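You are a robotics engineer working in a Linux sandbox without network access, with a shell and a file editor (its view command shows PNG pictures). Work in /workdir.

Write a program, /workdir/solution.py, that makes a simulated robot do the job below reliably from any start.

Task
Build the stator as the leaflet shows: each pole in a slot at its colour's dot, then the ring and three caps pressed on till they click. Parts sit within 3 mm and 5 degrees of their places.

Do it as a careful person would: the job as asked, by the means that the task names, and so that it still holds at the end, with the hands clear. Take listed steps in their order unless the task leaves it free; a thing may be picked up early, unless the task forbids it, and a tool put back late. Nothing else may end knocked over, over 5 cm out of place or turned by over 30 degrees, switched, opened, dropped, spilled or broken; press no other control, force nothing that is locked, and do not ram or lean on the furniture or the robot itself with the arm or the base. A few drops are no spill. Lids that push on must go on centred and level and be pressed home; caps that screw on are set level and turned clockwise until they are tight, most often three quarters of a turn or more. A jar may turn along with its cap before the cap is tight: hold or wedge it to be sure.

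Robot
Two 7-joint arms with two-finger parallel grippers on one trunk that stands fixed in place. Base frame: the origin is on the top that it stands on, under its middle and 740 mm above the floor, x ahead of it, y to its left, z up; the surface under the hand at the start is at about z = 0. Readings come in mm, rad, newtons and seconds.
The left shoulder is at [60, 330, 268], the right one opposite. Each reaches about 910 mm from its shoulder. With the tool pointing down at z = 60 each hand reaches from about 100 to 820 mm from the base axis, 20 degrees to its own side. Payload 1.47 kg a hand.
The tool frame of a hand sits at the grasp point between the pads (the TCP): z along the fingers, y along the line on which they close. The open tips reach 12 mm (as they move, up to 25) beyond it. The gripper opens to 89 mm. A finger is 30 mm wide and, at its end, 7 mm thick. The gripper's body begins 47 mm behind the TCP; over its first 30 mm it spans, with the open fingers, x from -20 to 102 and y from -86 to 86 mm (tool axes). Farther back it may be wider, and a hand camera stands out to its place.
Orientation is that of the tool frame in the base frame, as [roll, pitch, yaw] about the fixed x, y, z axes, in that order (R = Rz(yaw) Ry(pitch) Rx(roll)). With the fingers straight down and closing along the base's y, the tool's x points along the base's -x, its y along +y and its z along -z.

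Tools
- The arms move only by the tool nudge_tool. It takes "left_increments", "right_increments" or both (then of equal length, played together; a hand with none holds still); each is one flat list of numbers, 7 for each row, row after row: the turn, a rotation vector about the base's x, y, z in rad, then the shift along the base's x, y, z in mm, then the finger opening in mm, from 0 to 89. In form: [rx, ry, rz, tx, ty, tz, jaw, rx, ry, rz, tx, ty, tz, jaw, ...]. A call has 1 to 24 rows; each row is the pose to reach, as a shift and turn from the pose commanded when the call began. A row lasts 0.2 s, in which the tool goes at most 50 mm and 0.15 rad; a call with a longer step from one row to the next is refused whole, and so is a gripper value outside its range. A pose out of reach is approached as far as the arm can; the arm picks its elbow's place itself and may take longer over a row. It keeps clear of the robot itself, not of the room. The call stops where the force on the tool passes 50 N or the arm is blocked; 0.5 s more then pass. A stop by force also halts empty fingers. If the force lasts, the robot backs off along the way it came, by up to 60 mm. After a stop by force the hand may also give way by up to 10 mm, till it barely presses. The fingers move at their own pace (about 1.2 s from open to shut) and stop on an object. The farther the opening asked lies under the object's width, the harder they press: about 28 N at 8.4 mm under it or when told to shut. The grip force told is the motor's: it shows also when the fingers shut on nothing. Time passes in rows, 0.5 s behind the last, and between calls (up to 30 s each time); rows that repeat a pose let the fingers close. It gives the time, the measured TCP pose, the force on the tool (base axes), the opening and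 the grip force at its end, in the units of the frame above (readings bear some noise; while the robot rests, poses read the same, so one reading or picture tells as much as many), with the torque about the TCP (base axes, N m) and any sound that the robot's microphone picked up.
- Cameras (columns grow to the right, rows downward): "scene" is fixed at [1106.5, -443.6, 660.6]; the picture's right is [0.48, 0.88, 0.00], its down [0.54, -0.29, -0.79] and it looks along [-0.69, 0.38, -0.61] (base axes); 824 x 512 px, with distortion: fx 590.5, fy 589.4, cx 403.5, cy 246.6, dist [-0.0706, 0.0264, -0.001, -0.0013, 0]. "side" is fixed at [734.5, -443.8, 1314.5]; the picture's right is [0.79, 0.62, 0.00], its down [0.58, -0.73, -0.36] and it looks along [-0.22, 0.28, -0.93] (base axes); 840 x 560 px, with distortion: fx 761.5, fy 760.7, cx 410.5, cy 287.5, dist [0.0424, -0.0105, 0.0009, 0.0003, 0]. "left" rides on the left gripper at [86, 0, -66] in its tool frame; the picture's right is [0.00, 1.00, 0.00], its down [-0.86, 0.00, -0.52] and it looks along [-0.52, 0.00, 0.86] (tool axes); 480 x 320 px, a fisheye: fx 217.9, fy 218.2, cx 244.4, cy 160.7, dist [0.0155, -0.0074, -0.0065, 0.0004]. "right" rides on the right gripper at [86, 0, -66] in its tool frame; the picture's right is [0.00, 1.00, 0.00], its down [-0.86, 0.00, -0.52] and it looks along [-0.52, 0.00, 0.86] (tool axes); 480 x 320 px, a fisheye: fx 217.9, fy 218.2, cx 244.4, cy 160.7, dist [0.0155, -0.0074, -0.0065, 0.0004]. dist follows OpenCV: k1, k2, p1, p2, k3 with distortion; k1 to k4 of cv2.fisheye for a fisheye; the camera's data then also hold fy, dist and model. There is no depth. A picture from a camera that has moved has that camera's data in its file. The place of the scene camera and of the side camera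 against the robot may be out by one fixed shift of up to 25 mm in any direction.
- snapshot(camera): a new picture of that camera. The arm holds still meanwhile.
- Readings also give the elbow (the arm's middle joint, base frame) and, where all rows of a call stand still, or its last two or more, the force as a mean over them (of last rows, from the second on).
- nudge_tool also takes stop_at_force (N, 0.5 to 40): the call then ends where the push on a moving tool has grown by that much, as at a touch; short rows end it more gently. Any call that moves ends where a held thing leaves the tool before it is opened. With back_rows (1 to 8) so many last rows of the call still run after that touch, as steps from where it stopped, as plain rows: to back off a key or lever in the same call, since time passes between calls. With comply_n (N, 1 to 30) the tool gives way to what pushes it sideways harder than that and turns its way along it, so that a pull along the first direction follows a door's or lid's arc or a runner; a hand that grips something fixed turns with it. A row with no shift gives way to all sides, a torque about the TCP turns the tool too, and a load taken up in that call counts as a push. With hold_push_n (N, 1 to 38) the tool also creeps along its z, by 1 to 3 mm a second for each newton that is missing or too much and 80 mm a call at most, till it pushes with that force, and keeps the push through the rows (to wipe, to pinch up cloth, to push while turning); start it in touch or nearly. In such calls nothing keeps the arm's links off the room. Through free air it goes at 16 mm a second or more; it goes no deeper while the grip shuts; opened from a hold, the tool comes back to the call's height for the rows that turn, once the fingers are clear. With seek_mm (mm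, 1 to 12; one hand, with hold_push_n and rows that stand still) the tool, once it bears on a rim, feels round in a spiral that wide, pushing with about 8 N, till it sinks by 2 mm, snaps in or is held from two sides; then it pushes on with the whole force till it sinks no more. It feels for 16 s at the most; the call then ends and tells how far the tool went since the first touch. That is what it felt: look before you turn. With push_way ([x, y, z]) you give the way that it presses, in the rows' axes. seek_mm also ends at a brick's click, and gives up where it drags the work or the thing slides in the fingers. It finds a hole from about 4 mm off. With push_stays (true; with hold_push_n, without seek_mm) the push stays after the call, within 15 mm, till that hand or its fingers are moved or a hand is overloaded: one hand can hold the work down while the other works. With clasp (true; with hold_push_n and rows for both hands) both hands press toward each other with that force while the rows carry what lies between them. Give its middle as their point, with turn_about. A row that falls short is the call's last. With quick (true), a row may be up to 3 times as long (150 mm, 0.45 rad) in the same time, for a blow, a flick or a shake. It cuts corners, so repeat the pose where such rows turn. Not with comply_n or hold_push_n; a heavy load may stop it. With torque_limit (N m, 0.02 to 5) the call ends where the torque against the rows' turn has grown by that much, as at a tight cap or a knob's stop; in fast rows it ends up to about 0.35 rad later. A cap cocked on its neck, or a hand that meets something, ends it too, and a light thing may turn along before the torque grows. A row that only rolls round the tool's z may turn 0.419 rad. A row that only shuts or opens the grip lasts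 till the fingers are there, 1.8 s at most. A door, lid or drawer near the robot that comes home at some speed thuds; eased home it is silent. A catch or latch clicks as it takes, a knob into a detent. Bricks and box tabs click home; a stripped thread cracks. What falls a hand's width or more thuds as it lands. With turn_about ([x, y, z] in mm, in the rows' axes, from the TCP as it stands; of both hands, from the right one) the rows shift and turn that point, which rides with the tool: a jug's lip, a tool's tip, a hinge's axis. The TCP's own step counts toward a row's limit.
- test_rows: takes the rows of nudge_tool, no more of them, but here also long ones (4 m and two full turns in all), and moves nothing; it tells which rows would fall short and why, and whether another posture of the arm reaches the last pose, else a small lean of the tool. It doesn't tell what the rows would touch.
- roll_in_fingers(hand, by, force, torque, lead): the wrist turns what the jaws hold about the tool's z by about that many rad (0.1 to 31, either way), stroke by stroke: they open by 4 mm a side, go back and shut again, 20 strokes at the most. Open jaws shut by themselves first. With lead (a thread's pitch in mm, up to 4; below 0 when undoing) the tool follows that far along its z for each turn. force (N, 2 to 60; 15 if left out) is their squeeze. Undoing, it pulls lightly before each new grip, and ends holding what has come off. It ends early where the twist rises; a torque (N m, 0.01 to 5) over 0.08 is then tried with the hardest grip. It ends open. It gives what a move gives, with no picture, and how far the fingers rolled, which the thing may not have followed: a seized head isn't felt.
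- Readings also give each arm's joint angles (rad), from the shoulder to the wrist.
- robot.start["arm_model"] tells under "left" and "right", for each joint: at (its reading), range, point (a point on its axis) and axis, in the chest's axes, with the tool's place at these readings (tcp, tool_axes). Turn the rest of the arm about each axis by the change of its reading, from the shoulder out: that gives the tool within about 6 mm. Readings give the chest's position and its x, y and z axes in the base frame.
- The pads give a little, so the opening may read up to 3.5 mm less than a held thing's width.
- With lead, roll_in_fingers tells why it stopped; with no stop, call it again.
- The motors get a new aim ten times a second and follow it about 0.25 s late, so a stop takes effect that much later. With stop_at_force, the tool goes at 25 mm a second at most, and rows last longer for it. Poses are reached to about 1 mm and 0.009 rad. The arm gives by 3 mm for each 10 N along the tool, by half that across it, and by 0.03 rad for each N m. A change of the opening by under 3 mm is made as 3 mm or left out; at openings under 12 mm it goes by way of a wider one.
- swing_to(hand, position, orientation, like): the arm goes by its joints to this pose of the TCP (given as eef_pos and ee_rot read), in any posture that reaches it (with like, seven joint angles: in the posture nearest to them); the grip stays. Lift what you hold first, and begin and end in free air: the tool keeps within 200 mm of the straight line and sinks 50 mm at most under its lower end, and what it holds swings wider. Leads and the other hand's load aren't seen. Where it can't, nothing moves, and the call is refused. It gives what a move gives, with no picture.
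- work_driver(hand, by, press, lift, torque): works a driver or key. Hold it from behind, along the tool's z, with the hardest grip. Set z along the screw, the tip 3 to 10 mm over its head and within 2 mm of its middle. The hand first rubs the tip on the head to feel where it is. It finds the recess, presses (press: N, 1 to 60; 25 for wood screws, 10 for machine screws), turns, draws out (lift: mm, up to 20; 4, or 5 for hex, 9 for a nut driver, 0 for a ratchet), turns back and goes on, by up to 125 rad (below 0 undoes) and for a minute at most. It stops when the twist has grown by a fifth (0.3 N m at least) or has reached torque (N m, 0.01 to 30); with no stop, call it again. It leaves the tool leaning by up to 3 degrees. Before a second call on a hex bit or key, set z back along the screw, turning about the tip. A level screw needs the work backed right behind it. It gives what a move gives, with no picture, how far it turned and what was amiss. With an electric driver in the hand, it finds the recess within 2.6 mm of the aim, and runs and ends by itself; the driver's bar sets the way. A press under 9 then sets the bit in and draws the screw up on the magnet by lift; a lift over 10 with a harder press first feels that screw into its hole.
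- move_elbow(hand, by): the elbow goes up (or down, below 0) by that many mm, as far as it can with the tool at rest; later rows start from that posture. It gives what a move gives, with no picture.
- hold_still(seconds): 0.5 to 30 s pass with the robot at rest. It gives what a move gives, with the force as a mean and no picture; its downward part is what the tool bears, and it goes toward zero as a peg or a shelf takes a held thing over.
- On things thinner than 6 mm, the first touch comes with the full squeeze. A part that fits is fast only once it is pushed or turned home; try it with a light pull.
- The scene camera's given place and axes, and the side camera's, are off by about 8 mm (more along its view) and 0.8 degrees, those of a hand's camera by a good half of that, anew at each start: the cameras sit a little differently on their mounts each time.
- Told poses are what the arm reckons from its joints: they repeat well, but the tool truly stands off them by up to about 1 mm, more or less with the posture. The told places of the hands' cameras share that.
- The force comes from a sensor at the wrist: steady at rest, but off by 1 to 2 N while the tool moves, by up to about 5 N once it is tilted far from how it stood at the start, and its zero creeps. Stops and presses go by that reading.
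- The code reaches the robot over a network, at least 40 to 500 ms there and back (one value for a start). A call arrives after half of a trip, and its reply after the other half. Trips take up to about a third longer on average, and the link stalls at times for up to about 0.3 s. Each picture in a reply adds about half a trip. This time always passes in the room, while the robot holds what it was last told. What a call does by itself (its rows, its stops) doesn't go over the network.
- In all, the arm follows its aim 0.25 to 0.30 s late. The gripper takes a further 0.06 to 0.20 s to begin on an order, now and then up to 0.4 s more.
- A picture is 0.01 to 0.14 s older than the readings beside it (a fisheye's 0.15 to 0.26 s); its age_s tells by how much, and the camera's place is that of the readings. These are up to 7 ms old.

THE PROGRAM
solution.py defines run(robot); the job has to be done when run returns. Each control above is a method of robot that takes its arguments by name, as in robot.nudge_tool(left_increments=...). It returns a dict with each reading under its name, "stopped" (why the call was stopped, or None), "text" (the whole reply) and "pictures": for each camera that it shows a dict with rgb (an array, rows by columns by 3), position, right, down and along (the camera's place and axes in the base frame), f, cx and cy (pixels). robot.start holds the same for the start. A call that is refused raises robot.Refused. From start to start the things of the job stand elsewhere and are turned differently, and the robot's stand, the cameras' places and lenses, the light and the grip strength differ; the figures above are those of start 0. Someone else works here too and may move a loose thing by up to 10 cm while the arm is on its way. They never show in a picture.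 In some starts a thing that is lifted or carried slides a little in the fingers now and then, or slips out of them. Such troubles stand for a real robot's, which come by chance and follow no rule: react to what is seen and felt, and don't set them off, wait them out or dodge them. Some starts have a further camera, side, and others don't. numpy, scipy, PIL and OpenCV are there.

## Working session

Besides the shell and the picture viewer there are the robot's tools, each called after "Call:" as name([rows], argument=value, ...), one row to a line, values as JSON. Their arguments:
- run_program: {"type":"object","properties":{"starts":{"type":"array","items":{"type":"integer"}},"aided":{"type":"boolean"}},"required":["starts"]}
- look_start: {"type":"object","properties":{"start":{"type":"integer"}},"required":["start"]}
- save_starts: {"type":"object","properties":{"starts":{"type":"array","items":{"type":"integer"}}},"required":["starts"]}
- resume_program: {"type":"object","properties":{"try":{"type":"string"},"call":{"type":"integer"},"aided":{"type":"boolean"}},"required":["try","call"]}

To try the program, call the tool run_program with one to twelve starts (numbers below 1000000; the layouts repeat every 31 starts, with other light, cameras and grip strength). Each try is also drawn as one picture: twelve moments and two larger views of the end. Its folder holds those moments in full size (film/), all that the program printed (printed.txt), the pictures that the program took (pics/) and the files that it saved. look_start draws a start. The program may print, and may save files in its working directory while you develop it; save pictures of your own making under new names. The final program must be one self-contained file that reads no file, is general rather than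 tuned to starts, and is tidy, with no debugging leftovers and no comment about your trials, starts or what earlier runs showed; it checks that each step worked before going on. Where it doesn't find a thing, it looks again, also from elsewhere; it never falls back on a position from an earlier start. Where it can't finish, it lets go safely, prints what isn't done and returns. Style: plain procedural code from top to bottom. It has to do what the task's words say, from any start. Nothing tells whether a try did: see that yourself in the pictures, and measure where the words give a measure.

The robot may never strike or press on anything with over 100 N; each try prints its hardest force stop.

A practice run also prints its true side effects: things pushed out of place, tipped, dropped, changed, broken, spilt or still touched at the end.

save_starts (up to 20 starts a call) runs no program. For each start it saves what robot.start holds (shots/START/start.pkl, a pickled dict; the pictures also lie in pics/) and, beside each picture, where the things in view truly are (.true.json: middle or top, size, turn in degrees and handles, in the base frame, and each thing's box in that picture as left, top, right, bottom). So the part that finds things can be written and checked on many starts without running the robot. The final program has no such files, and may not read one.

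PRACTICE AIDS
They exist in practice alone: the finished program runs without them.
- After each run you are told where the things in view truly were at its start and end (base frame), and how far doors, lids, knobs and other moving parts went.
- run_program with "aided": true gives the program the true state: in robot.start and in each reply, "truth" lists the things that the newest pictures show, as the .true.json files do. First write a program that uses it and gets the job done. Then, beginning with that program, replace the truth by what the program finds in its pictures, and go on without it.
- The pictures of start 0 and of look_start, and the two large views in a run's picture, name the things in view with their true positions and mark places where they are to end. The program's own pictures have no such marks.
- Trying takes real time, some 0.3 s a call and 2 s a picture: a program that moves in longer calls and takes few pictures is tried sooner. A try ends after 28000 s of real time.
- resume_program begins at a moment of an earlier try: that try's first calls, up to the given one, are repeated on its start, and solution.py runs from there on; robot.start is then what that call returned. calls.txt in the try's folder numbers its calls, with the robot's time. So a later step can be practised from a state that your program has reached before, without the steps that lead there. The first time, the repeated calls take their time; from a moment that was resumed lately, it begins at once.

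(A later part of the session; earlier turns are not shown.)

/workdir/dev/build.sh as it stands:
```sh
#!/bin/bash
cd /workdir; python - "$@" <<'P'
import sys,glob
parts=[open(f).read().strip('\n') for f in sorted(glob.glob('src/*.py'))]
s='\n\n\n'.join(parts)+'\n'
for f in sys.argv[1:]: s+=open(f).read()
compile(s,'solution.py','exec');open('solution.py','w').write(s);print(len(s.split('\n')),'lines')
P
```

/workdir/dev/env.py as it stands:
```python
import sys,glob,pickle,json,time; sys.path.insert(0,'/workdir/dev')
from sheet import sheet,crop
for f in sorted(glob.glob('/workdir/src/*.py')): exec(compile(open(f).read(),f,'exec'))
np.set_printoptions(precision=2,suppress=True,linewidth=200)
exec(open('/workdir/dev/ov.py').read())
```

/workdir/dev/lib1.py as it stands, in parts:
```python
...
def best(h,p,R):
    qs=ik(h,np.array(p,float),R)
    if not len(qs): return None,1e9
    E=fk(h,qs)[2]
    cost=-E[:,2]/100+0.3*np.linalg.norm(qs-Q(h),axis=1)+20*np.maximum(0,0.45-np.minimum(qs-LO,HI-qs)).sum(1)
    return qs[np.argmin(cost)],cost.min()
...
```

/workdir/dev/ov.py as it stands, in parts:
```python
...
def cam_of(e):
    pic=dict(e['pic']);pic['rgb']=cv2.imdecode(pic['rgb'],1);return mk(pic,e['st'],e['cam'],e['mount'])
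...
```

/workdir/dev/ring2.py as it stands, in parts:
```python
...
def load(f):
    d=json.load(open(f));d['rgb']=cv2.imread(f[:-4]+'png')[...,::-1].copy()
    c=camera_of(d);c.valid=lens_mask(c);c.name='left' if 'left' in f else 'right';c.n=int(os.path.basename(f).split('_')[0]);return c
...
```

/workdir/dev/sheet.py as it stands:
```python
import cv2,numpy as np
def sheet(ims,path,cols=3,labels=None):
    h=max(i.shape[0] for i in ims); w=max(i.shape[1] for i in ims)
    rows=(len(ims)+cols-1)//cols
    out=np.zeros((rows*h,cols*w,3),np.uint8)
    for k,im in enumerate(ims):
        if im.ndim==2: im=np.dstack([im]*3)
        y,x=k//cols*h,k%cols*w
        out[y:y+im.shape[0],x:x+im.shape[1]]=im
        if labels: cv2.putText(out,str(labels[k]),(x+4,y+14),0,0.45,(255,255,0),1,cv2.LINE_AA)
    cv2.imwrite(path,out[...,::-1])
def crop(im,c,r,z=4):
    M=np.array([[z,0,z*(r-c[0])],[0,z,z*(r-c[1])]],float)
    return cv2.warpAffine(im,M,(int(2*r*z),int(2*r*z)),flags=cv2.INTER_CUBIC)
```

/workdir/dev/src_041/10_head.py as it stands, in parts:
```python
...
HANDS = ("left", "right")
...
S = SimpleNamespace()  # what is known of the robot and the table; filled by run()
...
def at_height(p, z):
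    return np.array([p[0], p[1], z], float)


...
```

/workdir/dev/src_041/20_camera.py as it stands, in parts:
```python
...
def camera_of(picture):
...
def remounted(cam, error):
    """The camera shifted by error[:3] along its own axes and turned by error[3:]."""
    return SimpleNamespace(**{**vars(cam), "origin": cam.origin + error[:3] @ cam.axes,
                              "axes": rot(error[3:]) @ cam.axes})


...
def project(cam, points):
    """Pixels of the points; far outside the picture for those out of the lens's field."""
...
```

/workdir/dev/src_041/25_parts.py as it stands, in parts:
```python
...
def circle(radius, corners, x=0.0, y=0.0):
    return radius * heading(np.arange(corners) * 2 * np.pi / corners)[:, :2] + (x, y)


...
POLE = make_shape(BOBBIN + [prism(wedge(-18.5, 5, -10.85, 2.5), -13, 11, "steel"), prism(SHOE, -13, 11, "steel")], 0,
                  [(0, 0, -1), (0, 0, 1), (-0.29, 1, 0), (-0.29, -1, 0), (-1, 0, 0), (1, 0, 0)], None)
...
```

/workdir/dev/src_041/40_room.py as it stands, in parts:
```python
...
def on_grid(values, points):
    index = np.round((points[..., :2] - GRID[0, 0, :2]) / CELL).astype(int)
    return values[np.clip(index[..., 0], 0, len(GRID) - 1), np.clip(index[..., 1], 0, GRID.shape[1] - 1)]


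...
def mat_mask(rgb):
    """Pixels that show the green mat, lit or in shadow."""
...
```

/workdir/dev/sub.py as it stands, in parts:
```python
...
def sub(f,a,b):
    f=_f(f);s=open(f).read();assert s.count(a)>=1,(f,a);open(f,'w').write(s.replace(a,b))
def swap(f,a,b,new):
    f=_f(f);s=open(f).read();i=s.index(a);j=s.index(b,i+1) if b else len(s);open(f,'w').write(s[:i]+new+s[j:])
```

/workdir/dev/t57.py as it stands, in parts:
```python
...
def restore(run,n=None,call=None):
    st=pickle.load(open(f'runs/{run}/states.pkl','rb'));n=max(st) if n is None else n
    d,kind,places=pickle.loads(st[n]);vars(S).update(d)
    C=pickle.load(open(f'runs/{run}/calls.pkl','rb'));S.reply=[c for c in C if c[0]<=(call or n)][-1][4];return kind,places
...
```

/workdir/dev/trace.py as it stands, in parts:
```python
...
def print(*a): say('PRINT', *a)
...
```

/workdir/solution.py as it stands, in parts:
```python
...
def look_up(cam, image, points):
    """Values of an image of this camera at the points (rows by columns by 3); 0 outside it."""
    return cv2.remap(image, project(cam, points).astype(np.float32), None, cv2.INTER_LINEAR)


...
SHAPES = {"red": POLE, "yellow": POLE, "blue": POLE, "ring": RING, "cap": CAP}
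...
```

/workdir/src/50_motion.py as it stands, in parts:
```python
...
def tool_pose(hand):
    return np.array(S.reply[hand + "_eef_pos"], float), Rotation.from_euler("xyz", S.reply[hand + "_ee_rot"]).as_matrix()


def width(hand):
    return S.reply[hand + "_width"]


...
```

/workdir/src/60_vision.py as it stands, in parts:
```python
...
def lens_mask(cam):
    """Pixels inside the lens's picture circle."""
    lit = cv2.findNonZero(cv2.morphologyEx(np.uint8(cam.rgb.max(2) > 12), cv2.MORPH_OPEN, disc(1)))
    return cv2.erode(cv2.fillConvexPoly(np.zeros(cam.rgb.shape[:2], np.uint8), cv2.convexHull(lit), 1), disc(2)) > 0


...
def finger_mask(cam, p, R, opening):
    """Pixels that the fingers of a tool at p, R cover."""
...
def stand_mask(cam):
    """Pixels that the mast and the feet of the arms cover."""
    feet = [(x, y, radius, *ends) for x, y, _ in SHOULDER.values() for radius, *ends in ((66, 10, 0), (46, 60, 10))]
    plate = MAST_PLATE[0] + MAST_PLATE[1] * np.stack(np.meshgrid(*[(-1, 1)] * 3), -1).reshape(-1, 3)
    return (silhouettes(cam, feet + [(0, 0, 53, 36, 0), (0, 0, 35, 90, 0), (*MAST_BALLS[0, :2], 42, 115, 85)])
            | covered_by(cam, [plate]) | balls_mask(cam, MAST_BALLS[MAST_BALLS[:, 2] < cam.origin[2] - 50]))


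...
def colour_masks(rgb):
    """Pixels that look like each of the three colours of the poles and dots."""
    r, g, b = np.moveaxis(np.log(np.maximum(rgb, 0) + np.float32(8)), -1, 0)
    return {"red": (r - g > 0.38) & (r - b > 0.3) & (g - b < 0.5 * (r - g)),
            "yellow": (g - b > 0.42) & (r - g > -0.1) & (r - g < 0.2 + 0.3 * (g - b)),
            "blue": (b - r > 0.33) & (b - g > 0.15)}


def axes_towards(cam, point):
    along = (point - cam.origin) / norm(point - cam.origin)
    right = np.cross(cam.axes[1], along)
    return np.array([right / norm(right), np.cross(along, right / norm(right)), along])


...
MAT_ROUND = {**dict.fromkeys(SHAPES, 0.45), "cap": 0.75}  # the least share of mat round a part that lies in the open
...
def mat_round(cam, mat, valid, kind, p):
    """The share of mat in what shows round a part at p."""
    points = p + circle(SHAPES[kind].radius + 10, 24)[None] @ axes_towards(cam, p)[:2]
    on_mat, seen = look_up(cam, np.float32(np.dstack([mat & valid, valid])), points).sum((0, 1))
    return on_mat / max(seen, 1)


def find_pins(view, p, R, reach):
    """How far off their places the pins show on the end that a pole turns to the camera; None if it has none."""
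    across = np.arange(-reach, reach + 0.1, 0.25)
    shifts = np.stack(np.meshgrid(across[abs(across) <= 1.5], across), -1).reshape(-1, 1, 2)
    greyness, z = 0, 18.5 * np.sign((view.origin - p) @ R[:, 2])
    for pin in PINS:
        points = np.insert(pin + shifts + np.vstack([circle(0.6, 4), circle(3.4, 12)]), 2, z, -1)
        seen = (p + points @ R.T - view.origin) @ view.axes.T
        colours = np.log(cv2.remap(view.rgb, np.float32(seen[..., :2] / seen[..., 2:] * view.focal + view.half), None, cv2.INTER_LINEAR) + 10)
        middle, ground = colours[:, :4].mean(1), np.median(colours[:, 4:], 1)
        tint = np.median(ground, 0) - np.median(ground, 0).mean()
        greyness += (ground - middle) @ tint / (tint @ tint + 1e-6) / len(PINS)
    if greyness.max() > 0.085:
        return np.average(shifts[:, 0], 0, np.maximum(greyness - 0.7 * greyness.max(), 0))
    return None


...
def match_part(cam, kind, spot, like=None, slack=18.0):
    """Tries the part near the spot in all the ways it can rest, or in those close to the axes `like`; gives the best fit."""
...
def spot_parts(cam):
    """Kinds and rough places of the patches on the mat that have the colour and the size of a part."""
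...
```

```bash
cd /workdir; dev/build.sh; for r in runs/042_*; do echo "== $r"; grep -E "FORCED|look_past|PRINT|pick_up [lr]|====|REFUSED" $r/trace.txt | cut -c1-150; done
```

```text
1977 lines
== runs/042_start18
  80 pick_up right cost 3.9 index 1 tilt 0>0 [ 0.  -1.1 37.5]
  90 PRINT red pole: stopped in row 5 (right hand): the held thing left the tool; the commanded pose is now the measured one; trying again.
 118 pick_up right cost 3.6 index 1 tilt 0>0 [ 0.  -1.1 37.5]
 143 install -> ==== red 1 clock 208.1 cpu 30
 148 pick_up left cost 3.6 index 4 tilt 0>0 [ 0.  -1.1 37.5]
 162 PRINT red pole: stopped (left hand): the held thing left the tool; the commanded pose is now the measured one; trying again.
 197 PRINT red pole: the part's top is -4 mm off its height; trying again.
 243 pick_up right cost 3.8 index None tilt -8>60 [ 3.   0.  13.8]
 281 pick_up left cost 3.5 index 4 tilt 0>0 [ 0.  -1.1 37.5]
 287 PRINT red pole: the part is not as it was seen; trying again.
 292 pick_up left cost 9.7 index None tilt 34>34 [-2.  -0.  12.5]
 307 REFUSED swing_to it found no way there; nothing moved [-1.14, 0.21, 1.89, 2.23, 0.66, 1.51, -1.57] {'left': [-0.91, -0.07, 1.3, 2.44, 0.92, 1.31,
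 308 PRINT red pole: stopped (left hand): the held thing left the tool; the commanded pose is now the measured one; trying again.
 322 pick_up left cost 9.3 index 4 tilt 0>0 [ 0.   1.1 37.5]
 354 install -> ==== red 4 clock 599.2 cpu 85
 402 REFUSED swing_to it found no way there; nothing moved [-2.64, 0.7, 2.43, 2.49, 2.68, -1.25, -0.1] {'left': [1.51, -0.31, -0.81, 2.25, -0.25, 1.12
 403 REFUSED swing_to it found no way there; nothing moved [-2.64, 0.7, 2.43, 2.49, 2.68, -1.25, -0.1] {'left': [1.51, -0.31, -0.81, 2.25, -0.25, 1.12
 404 REFUSED swing_to it found no way there; nothing moved [-2.64, 0.7, 2.43, 2.49, 2.68, -1.25, -0.1] {'left': [1.51, -0.31, -0.81, 2.25, -0.25, 1.12
 404 REFUSED swing_to it found no way there; nothing moved [-2.56, 0.74, 2.39, 2.5, 2.61, -1.25, -0.02] {'left': [1.51, -0.31, -0.81, 2.25, -0.25, 1.1
 404 PRINT No look from there: the right arm cannot swing there (it found no way there; nothing moved).
 428 pick_up right cost 23.9 index None tilt 55>-15 [-3.  -0.  12.5]
 451 PRINT red pole: stopped (right hand): the held thing left the tool; the commanded pose is now the measured one; trying again.
 458 pick_up right cost 6.6 index 7 tilt 0>0 [ 0.   1.1 37.5]
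 482 PRINT red pole: stopped (right hand): the held thing left the tool; the commanded pose is now the measured one; trying again.
 511 pick_up left cost 3.9 index 7 tilt 0>0 [ 0.  -1.1 37.5]
 539 install -> ==== red 7 clock 893.7 cpu 128
 546 pick_up left cost 3.9 index 2 tilt 0>0 [ 0.   1.1 37.5]
 550 FORCED no match
 550 PRINT yellow pole: the part is not as it was seen; trying again.
 554 pick_up left cost 3.6 index 2 tilt 0>0 [ 0.   1.1 37.5]
 558 FORCED no match
 558 PRINT yellow pole: the part is not as it was seen; trying again.
 562 pick_up left cost 5.2 index 2 tilt 0>0 [ 0.  -1.1 37.5]
 566 FORCED no match
 566 PRINT yellow pole: the part is not as it was seen; trying again.
 572 pick_up right cost 4.5 index 2 tilt 0>0 [ 0.   1.1 37.5]
 598 install -> ==== yellow 2 clock 1012.9 cpu 150
 603 pick_up right cost 3.9 index 8 tilt 0>0 [ 0.  -1.1 37.5]
 630 install -> ==== yellow 8 clock 1080.1 cpu 156
 643 PRINT yellow pole: no hand can take the part where it lies; trying again.
 649 PRINT yellow pole: no hand can take the part where it lies; trying again.
 655 PRINT yellow pole: no hand can take the part where it lies; trying again.
 695 pick_up left cost 12.2 index 5 tilt 0>0 [ 0.   1.1 37.5]
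 728 install -> ==== yellow 5 clock 1272.1 cpu 209
 733 pick_up left cost 4.4 index 3 tilt 0>0 [ 0.   1.1 37.5]
 747 FORCED no dots
 750 look_past_poles -> True
 763 install -> ==== blue 3 clock 1342.6 cpu 216
 768 pick_up right cost 7.6 index 0 tilt 0>0 [ 0.  -1.1 37.5]
 785 FORCED no dots
 788 look_past_poles -> True
 800 install -> ==== blue 0 clock 1395.3 cpu 221
 806 pick_up right cost 8.4 index 6 tilt 0>0 [ 0.  -1.1 37.5]
 816 PRINT blue pole: stopped in row 4 (right hand): the held thing left the tool; the commanded pose is now the measured one; trying again.
 822 pick_up right cost 8.0 index 6 tilt 0>0 [ 0.  -1.1 37.5]
 844 FORCED no dots
 847 look_past_poles -> True
 858 install -> ==== blue 6 clock 1475.7 cpu 232
 895 pick_up left cost 5.6 index None tilt -17>-17 [ 5.   0.  12.5]
 926 pick_up right cost 4.3 index 0 tilt 0>0 [ 0.   0.  17.3]
 941 FORCED no dots
 944 look_past_poles -> True
 960 install -> ==== ring 0 clock 1660.7 cpu 255
 966 pick_up right cost 2.7 index 2 tilt 0>0 [ 0.  0. 21.]
 980 FORCED no dots
 983 look_past_poles -> True
 995 install -> ==== cap 2 clock 1709.4 cpu 257
1001 pick_up right cost 4.9 index 1 tilt 0>0 [ 0.  0. 21.]
1016 FORCED no dots
1019 look_past_poles -> True
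1031 install -> ==== cap 1 clock 1760.9 cpu 259
1037 pick_up right cost 6.1 index 0 tilt 0>0 [ 0.  0. 21.]
1053 FORCED no dots
1056 look_past_poles -> True
1069 install -> ==== cap 0 clock 1815.8 cpu 261
1069 PRINT The stator is built.
== runs/042_start21
  79 pick_up left cost 3.0 index 8 tilt 0>0 [ 0.  -1.1 37.5]
 107 install -> ==== red 8 clock 170.5 cpu 23
 119 pick_up left cost 12.2 index 2 tilt 0>0 [ 0.   1.1 37.5]
 151 install -> ==== red 2 clock 234.8 cpu 29
 157 pick_up left cost 3.9 index 5 tilt 0>0 [ 0.  -1.1 37.5]
 184 install -> ==== red 5 clock 286.3 cpu 35
 194 pick_up right cost 8.7 index 6 tilt 0>0 [ 0.  -1.1 37.5]
 198 FORCED no match
 198 PRINT yellow pole: the part is not as it was seen; trying again.
 202 pick_up right cost 8.5 index 6 tilt 0>0 [ 0.  -1.1 37.5]
 206 FORCED no match
 206 PRINT yellow pole: the part is not as it was seen; trying again.
 210 pick_up left cost 8.8 index 0 tilt 0>0 [ 0.   1.1 37.5]
 226 FORCED no match
 226 PRINT yellow pole: the part is not as it was seen; trying again.
 238 pick_up left cost 8.2 index 0 tilt 0>0 [ 0.   1.1 37.5]
 266 FORCED no dots
 269 look_past_poles -> True
 282 install -> ==== yellow 0 clock 443.7 cpu 58
 286 pick_up right cost 5.3 index 6 tilt 0>0 [ 0.  -1.1 37.5]
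 304 FORCED no dots
 307 look_past_poles -> True
 319 install -> ==== yellow 6 clock 501.4 cpu 64
 336 pick_up right cost 6.6 index None tilt 20>20 [ 0.   0.  12.5]
 342 PRINT yellow pole: the part is not as it was seen; trying again.
 350 PRINT yellow pole: no hand can take the part where it lies; trying again.
 355 pick_up left cost 14.9 index 3 tilt 0>0 [ 0.   1.1 37.5]
 386 FORCED no dots
 389 look_past_poles -> True
 400 install -> ==== yellow 3 clock 655.2 cpu 116
 407 pick_up left cost 2.5 index 1 tilt 0>0 [ 0.   1.1 37.5]
 419 PRINT blue pole: stopped (left hand): the held thing left the tool; the commanded pose is now the measured one; trying again.
 442 pick_up left cost 11.7 index None tilt -8>60 [ 0.   0.  12.5]
 464 pick_up left cost 2.5 index 7 tilt 0>0 [ 0.  -1.1 37.5]
 491 install -> ==== blue 7 clock 828.0 cpu 140
 503 pick_up left cost 7.3 index 1 tilt 0>0 [ 0.   1.1 37.5]
 534 install -> ==== blue 1 clock 891.4 cpu 146
 540 pick_up right cost 6.4 index None tilt 34>34 [-2.  -0.  12.5]
 562 pick_up left cost 5.2 index 4 tilt 0>0 [ 0.  -1.1 37.5]
 593 install -> ==== blue 4 clock 1015.9 cpu 164
 611 pick_up left cost 4.0 index 0 tilt 0>0 [ 0.   0.  17.3]
 625 FORCED no dots
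 628 look_past_poles -> True
 646 install -> ==== ring 0 clock 1103.2 cpu 175
 650 pick_up left cost 2.8 index 2 tilt 0>0 [ 0.  0. 21.]
 665 FORCED no dots
 668 look_past_poles -> True
 681 install -> ==== cap 2 clock 1158.3 cpu 178
 685 pick_up left cost 2.0 index 1 tilt 0>0 [ 0.  0. 21.]
 699 FORCED no dots
 702 look_past_poles -> True
 715 install -> ==== cap 1 clock 1211.0 cpu 180
 719 pick_up left cost 4.4 index 0 tilt 0>0 [ 0.  0. 21.]
 735 FORCED no dots
 738 look_past_poles -> True
 751 install -> ==== cap 0 clock 1267.7 cpu 183
 751 PRINT The stator is built.
```

```bash
cd /workdir; awk '$1>=630 && $1<=700' runs/042_start18/trace.txt | cut -c1-170; echo; awk '$1>=319 && $1<=362' runs/042_start21/trace.txt | cut -c1-170; cat dev/t57.py | head -30
```

```text
 630 install -> ==== yellow 8 clock 1080.1 cpu 156
 636 match_part -> yellow NONE at [ 540.3 -239.4   24. ] blue[632, -266, 19]y24t0
 640 match_part -> yellow [ 957.8 -358.9   18. ] y-38.2 up-1.0 mis0.59 mk0.0 li0.84 yell[1054, -339, 50]y-48t0
 643 match_part -> yellow [ 959.2 -359.5   19. ] y8.2 up-1.0 mis0.65 mk0.0 li0.92 yell[1054, -339, 50]y-48t0
 643 PRINT yellow pole: no hand can take the part where it lies; trying again.
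 646 match_part -> yellow [ 957.  -361.1   19. ] y39.5 up-1.0 mis0.53 mk0.0 li0.92 yell[1054, -339, 50]y-48t0
 649 match_part -> yellow [ 959.3 -358.2   19. ] y17.9 up-1.0 mis0.65 mk0.0 li0.94 yell[1054, -339, 50]y-48t0
 649 PRINT yellow pole: no hand can take the part where it lies; trying again.
 652 match_part -> yellow [ 958.5 -357.7   19. ] y16.4 up-1.0 mis0.61 mk0.0 li1.01 yell[1054, -339, 50]y-48t0
 655 match_part -> yellow [ 958.3 -359.8   19. ] y-50.9 up-1.0 mis0.54 mk0.0 li0.82 yell[1054, -339, 50]y-48t0
 655 PRINT yellow pole: no hand can take the part where it lies; trying again.
 675 match_part -> yellow NONE at [-159.7  210.5   24. ] yell[201, -103, 19]y47t0
 695 match_part -> yellow [ 201.6 -101.8   19. ] y46.9 up1.0 mis0.17 mk0.0 li1.03 yell[201, -103, 19]y47t0
 695 pick_up left cost 12.2 index 5 tilt 0>0 [ 0.   1.1 37.5]

 319 install -> ==== yellow 6 clock 501.4 cpu 64
 325 match_part -> yellow NONE at [257.8 108.7  24. ] mask[213, 22, 9]y1t0
 329 match_part -> yellow NONE at [495.6 332.6  24. ] yell[471, 296, 31]y17t0
 332 match_part -> yellow [ 622.9 -214.6   19. ] y109.6 up-1.0 mis0.58 mk0.0 li0.93 yell[705, -285, 50]y-93t0
 336 match_part -> yellow [291.6 319.5  19. ] y-31.2 up1.0 mis0.11 mk0.0 li0.62 yell[292, 318, 19]y-30t0
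 336 pick_up right cost 6.6 index None tilt 20>20 [ 0.   0.  12.5]
 340 match_part -> yellow [292.1 317.9  19. ] y-30.8 up1.0 mis0.08 mk0.0 li1.00 yell[292, 318, 19]y-30t0
 342 match_part -> yellow NONE at [292.1 317.9  19. ] yell[247, 277, 19]y-31t0
 342 PRINT yellow pole: the part is not as it was seen; trying again.
 347 match_part -> yellow [ 611.5 -266.7   19. ] y177.9 up-1.0 mis0.61 mk0.0 li0.94 yell[705, -285, 50]y-93t0
 350 match_part -> yellow [ 619.7 -259.5   19. ] y-93.2 up-1.0 mis0.57 mk0.0 li0.91 yell[705, -285, 50]y-93t0
 350 PRINT yellow pole: no hand can take the part where it lies; trying again.
 355 match_part -> yellow [247.4 278.3  19. ] y-30.9 up1.0 mis0.11 mk0.0 li0.97 yell[247, 277, 19]y-31t0
 355 pick_up left cost 14.9 index 3 tilt 0>0 [ 0.   1.1 37.5]
exec(open('dev/env.py').read())
def restore(run,n=None,call=None):
    st=pickle.load(open(f'runs/{run}/states.pkl','rb'));n=max(st) if n is None else n
    d,kind,places=pickle.loads(st[n]);vars(S).update(d)
    C=pickle.load(open(f'runs/{run}/calls.pkl','rb'));S.reply=[c for c in C if c[0]<=(call or n)][-1][4];return kind,places
if __name__=='__main__':
  kind,places=restore('025_start23',None,552)
  print(S.wall,[S.wall[1]-SHOULDER[h]@S.wall[0] for h in HANDS],S.failed,S.blocked,{h:joints(h) for h in HANDS})
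  part=SimpleNamespace(kind='cap');part.p,part.R=resting(CAP,-UP,(874,28.4),0);part.things=obstacles()
  for hand in HANDS:
    out=azimuth(part.p-SHOULDER[hand])
    for tilt in (0.75,0.87,1.04,1.15,1.25):
      for dy in (-0.3,-0.15,0,0.15,0.3,0.5):
        R=pointing_down(out+dy,tilt);m,d=deepest_hold(part,R,(tilt,tilt),37);g=plan_grip(hand,part,R,m,37)
        p=tool_for(g.hold,part.p,part.R)[0];q=postures(hand,p,R)
        if len(q): print(hand,tilt,dy,m,round(d,1),len(q),'maxq4',q[:,3].max().round(2),'room',spare_room(hand,q,37).min(1).max().round(),round(g.cost,1),g.q)
```

```bash
cd /workdir; cat > dev/t87.py <<'P'
__name__='x';exec(open('dev/t57.py').read())
def cam_at(e):
    pic=dict(e['pic']);pic['rgb']=cv2.imdecode(pic['rgb'],1);c=remounted(camera_of(pic),e['mount'][e['cam']]);c.name=e['cam'];S.reply=e['st']
    c.valid=lens_mask(c)&~finger_mask(c,*tool_pose(c.name),width(c.name))&~stand_mask(c);return c
ims=[];lab=[]
for run,n0,L in (('042_start18',630,((640,(957.8,-358.9)),(643,(959,-359.5)),(646,(957,-361)),(655,(958,-360)))),('042_start21',319,((332,(622.9,-214.6)),(347,(611.5,-266.7)),(350,(619.7,-259.5))))):
    restore(run,n0);log={e['n']:e for e in pickle.load(open(f'runs/{run}/log.pkl','rb'))}
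    for n,xy in L:
        c=cam_at(log[n]);p=at_height(xy,19);im=np.uint8(255*(c.rgb/255)**.75).copy()
        for q in project(c,p+circle(POLE.radius+10,24)@axes_towards(c,p)[:2]): cv2.circle(im,tuple(np.int32(q)),1,(255,0,255),-1)
        own=colour_masks(cv2.GaussianBlur(np.float32(c.rgb),(0,0),0.6))['yellow']
        print(n,on_grid(S.to_bins,p),on_grid(S.to_mat,p),mat_round(c,mat_mask(c.rgb),c.valid,'yellow',p),mat_round(c,own,c.valid,'yellow',p))
        ims.append(im);lab.append(n)
    ims.append(cv2.resize(np.uint8(255*np.dstack([S.to_bins==0,S.to_mat==0,0*S.to_mat])),(480,320)));lab.append('map')
sheet(ims,'view/a.png',3,lab)
P
python dev/t87.py
```

```text
640 40.0 0.0 0.5322673 0.41666666
643 40.0 0.0 0.6088867 0.375
646 45.0 0.0 0.625 0.375
655 40.0 0.0 0.5833333 0.41666666
332 7.0 0.0 0.2912191 0.5416667
347 17.9845 0.0 0.29166666 0.69661456
350 10.0 0.0 0.375 0.625
```

View /workdir/view/a.png

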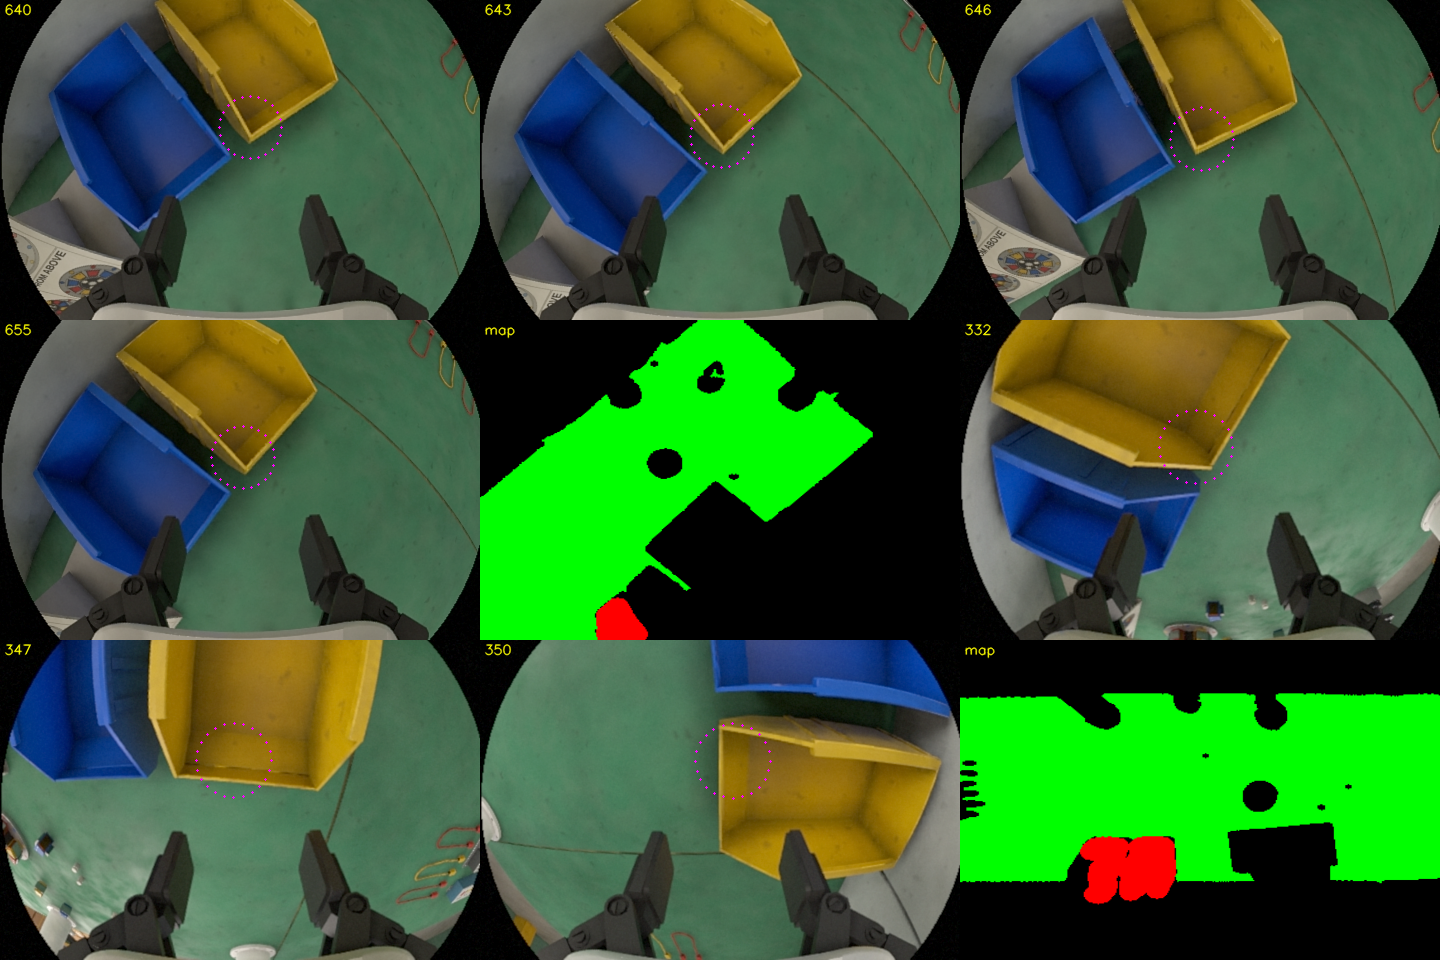

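```bash
cd /workdir; cat > dev/t88.py <<'P'
exec(open('dev/env.py').read())
S.held=dict.fromkeys(HANDS);S.jaw=dict.fromkeys(HANDS,89.)
D=pickle.load(open('dev/poles.pkl','rb'));v=[]
for d in D:
    c=cam_of(d['e']);v.append(mat_round(c,colour_masks(c.rgb)[d['kind']],c.valid,d['kind'],np.array(d['t']['centre'],float)))
print(len(v),np.sort(v)[::-1][:20])
P
python dev/t88.py; sed -i "s/own=colour_masks(cv2.GaussianBlur(np.float32(c.rgb),(0,0),0.6))/own=colour_masks(c.rgb)/" dev/t87.py; python dev/t87.py; grep -n "mat_round" src/*.py
```

```text
656 [0.13 0.12 0.12 0.12 0.12 0.12 0.12 0.11 0.1  0.09 0.08 0.08 0.05 0.04 0.04 0.03 0.01 0.   0.   0.  ]
640 40.0 0.0 0.5322673 0.41666666
643 40.0 0.0 0.6088867 0.375
646 45.0 0.0 0.625 0.375
655 40.0 0.0 0.5833333 0.41666666
332 7.0 0.0 0.2912191 0.5416667
347 17.9845 0.0 0.29166666 0.69661456
350 10.0 0.0 0.375 0.625
src/60_vision.py:195:def mat_round(cam, mat, valid, kind, p):
src/60_vision.py:259:    return best if alike and mat_round(cam, mat_mask(cam.rgb), cam.valid, kind, best.p) > 0.6 * MAT_ROUND[kind] else None
src/60_vision.py:290:            share = mat_round(cam, mat, valid, kind, p) / MAT_ROUND[kind]
```

```bash
cd /workdir; python - <<'P'
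exec(open('dev/sub.py').read())
swap('60_vision.py','def mat_round','def find_pins','''def share_round(cam, mask, valid, kind, p):
    """The mask's share of what shows round a part at p."""
    points = p + circle(SHAPES[kind].radius + 10, 24)[None] @ axes_towards(cam, p)[:2]
    masked, seen = look_up(cam, np.float32(np.dstack([mask & valid, valid])), points).sum((0, 1))
    return masked / max(seen, 1)


''')
sub('60_vision.py',"""    return best if alike and mat_round(cam, mat_mask(cam.rgb), cam.valid, kind, best.p) > 0.6 * MAT_ROUND[kind] else None
""","""    in_the_open = share_round(cam, mat_mask(cam.rgb), cam.valid, kind, best.p) > 0.6 * MAT_ROUND[kind]
    # A bin's corner can look like a pole, but its colour goes on beyond the outline.
    of_a_bin = shape is POLE and share_round(cam, colour_masks(cam.rgb)[kind], cam.valid, kind, best.p) > 0.3
    return best if alike and in_the_open and not of_a_bin else None
""")
sub('60_vision.py','mat_round(','share_round(')
P
dev/build.sh; cat > dev/t89.py <<'P'
exec(open('dev/t87.py').read().split('ims=[]')[0])
for run,n0,L in (('042_start18',630,((640,(957.8,-358.9)),(643,(959,-359.5)),(695,(201,-102)))),('042_start21',319,((347,(611.5,-266.7)),(350,(619.7,-259.5)),(355,(247,278))))):
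    restore(run,n0);log={e['n']:e for e in pickle.load(open(f'runs/{run}/log.pkl','rb'))}
    for n,xy in L:
        c=cam_at(log[n]);r=match_part(c,'yellow',at_height(xy,19));print(n,r and r.p,len(spot_parts(c)))
P
python dev/t89.py; python - <<'P'
import ast,builtins,re
s=open('/workdir/solution.py').read();t=ast.parse(s)
defs={n.name for n in t.body if isinstance(n,(ast.FunctionDef,ast.ClassDef))}|{x.id for n in t.body if isinstance(n,ast.Assign) for x in ast.walk(n) if isinstance(x,ast.Name) and isinstance(x.ctx,ast.Store)}
used={x.id for x in ast.walk(t) if isinstance(x,ast.Name) and isinstance(x.ctx,ast.Load)}
stored={x.id for x in ast.walk(t) if isinstance(x,ast.Name) and isinstance(x.ctx,ast.Store)}|{a.arg for a in ast.walk(t) if isinstance(a,ast.arg)}|{n.name for n in ast.walk(t) if isinstance(n,(ast.FunctionDef,ast.ExceptHandler))}
print('unused',defs-used);print('undefined',used-stored-defs-set(dir(builtins)))
print(max(map(len,s.split('\n'))), re.findall(r'(?i).*\b(trial|debug|truth|start \d|earlier run).*',s))
P
diff <(cat dev/src_041/*.py) <(cat src/*.py); cat src/30_arm.py
```

```text
1980 lines
640 None 0
643 None 0
695 [ 201.55 -101.71   19.  ] 3
347 None 5
350 None 0
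355 [247.41 278.31  19.  ] 8
unused {'run'}
undefined {'least_squares', 'cv2', 'SimpleNamespace', 'np', 'Rotation'}
142 []
452a453,458
> def is_near_and_clear(hand, start, p, R):
>     """Whether the arm reaches the pose p, R in a free posture close to `start`."""
>     q = postures(hand, p, R)
>     return len(q) > 0 and norm(q - start).min() < 0.6 and is_clear(hand, q[np.argmin(norm(q - start))])
> 
> 
894,895c900,901
< def mat_round(cam, mat, valid, kind, p):
<     """The share of mat in what shows round a part at p."""
---
> def share_round(cam, mask, valid, kind, p):
>     """The mask's share of what shows round a part at p."""
897,898c903,904
<     on_mat, seen = look_up(cam, np.float32(np.dstack([mat & valid, valid])), points).sum((0, 1))
<     return on_mat / max(seen, 1)
---
>     masked, seen = look_up(cam, np.float32(np.dstack([mask & valid, valid])), points).sum((0, 1))
>     return masked / max(seen, 1)
956,957c962,967
<     alike = best.likeness > 0.48 and best.coloured > 0.5 and best.misfit < 0.75
<     return best if alike and mat_round(cam, mat_mask(cam.rgb), cam.valid, kind, best.p) > 0.6 * MAT_ROUND[kind] else None
---
>     # Glare and the mat's image in the steel spoil the colours; less of them will do for a part that is known already.
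>     alike = best.likeness > (0.48 if like is None else 0.25) and best.coloured > 0.5 and best.misfit < 0.75
>     in_the_open = share_round(cam, mat_mask(cam.rgb), cam.valid, kind, best.p) > 0.6 * MAT_ROUND[kind]
>     # A bin's corner can look like a pole, but its colour goes on beyond the outline.
>     of_a_bin = shape is POLE and share_round(cam, colour_masks(cam.rgb)[kind], cam.valid, kind, best.p) > 0.3
>     return best if alike and in_the_open and not of_a_bin else None
988c998
<             share = mat_round(cam, mat, valid, kind, p) / MAT_ROUND[kind]
---
>             share = share_round(cam, mat, valid, kind, p) / MAT_ROUND[kind]
1130,1131c1140
<         q = postures(hand, p + shift, R)
<         if len(q) and norm(q - home).min() < 0.6 and is_clear(hand, q[np.argmin(norm(q - home))]):
---
>         if is_near_and_clear(hand, home, p + shift, R):
1342a1352,1353
>     if failures(part.kind, part.p) > 1:  # should this attempt fail too, the next one takes another grip
>         S.blocked.append(tool_for(hold, part.p, part.R))
1642a1654,1664
> def look_past_poles(hand):
>     """Measures the carrier from a little farther out, where the poles hide fewer of its dots; tells whether they showed."""
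>     p, R = S.aim[hand]
>     if not is_near_and_clear(hand, joints(hand), p + 30 * R[:, 0], R):
>         return False
>     move(hand, p + 30 * R[:, 0])
>     found = locate_carrier(take_picture(hand))
>     move(hand, p)
>     return found
> 
> 
1652c1674
<         if not locate_carrier(take_picture(hand)):
---
>         if not locate_carrier(take_picture(hand)) and not look_past_poles(hand):
1653a1676
>             S.blocked.append((p, R))
# ---------------------------------------------------------------- the arms

SHOULDER = {"left": np.array([60.0, 330.0, 268.0]), "right": np.array([60.0, -330.0, 268.0])}
JOINT_SIGN = {"left": np.array([-1, 1, -1, 1, -1, 1, -1]), "right": np.ones(7)}
JOINT_LOW = np.array([-3.054, -2.024, -3.054, -0.052, -3.054, -1.658, -3.054])
JOINT_HIGH = np.array([3.054, 2.059, 3.054, 3.159, 3.054, 3.106, 3.054])
UPPER_ARM = np.array([52.5, 0.0, 293.0])
FOREARM = np.array([-77.5, 0.0, 342.5])
WRIST_TO_TCP = np.array([-76.0, 0.0, 246.8])
HALF_TURN = np.diag([-1.0, -1.0, 1.0])


def link_frames(hand, q):
    """Origin and axes of each link from the upper arm out; the last are the tool's."""
    q = np.moveaxis(q * JOINT_SIGN[hand], -1, 0)
    r2 = rot_z(q[0]) @ rot_y(q[1])
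    r3 = r2 @ rot_z(q[2])
    r4 = r3 @ rot_y(q[3])
    r5 = r4 @ rot_z(q[4])
    r6 = r5 @ rot_y(q[5])
    elbow = SHOULDER[hand] + r3 @ UPPER_ARM
    wrist = elbow + r4 @ FOREARM
    return [(SHOULDER[hand] + 0 * elbow, r2), (elbow, r3), (elbow, r4), (wrist, r5), (wrist, r6),
            (wrist + r6 @ WRIST_TO_TCP, r6 @ rot_z(q[6]) @ HALF_TURN)]


def postures(hand, p, R):
    """Joint angles that put the tool at p with axes R, for a fine row of angles of the last joint."""
    q7 = np.linspace(-3, 3, 241)
    r6 = R @ HALF_TURN @ rot_z(-q7)
    span = p - r6 @ WRIST_TO_TCP - SHOULDER[hand]
    bend = (norm(span) ** 2 - UPPER_ARM @ UPPER_ARM - FOREARM @ FOREARM) / (2 * norm(UPPER_ARM) * norm(FOREARM))
    q4 = np.arctan2(*UPPER_ARM[::2]) - np.arctan2(*FOREARM[::2]) + np.arccos(np.clip(bend, -1, 1))
    span4, span6 = rot_y(-q4) @ UPPER_ARM + FOREARM, np.einsum("nij,ni->nj", r6, span)
    sine = -span6[:, 1] / span4[:, 0]
    real = (abs(bend) < 1) & (abs(sine) < 1)
    found = []
    for q5 in (np.arcsin(np.clip(sine, -1, 1)), np.pi - np.arcsin(np.clip(sine, -1, 1))):
        q6 = np.arctan2(span4[:, 0] * np.cos(q5), span4[:, 2]) - np.arctan2(span6[:, 0], span6[:, 2])
        r3 = r6 @ rot_y(-q6) @ rot_z(-q5) @ rot_y(-q4)
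        for s in (1, -1):
            q = np.stack([np.arctan2(s * r3[:, 1, 2], s * r3[:, 0, 2]), s * np.arccos(np.clip(r3[:, 2, 2], -1, 1)),
                          np.arctan2(s * r3[:, 2, 1], -s * r3[:, 2, 0]), q4, wrap(q5), wrap(q6), q7], 1)
            q = q * JOINT_SIGN[hand]
            found.append(q[real & (q > JOINT_LOW).all(1) & (q < JOINT_HIGH).all(1)])
    return np.vstack(found)
```

```bash
cd /workdir; rm -rf dev/src_043; cp -r src dev/src_043; cp solution.py dev/solution_043.py; tail -5 solution.py; md5sum solution.py
```

```text
        print(f"Not done, as {setback}: " + ", ".join(f"{count} x {NAMES[kind]}" for kind, count in missing.items() if count) + ".")
    try:
        withdraw()
    except Setback as setback:
        print(f"Not done: clearing the hands, as {setback}.")
93c7b0e96840b08927ef61fd1ef3d8c5  solution.py
```

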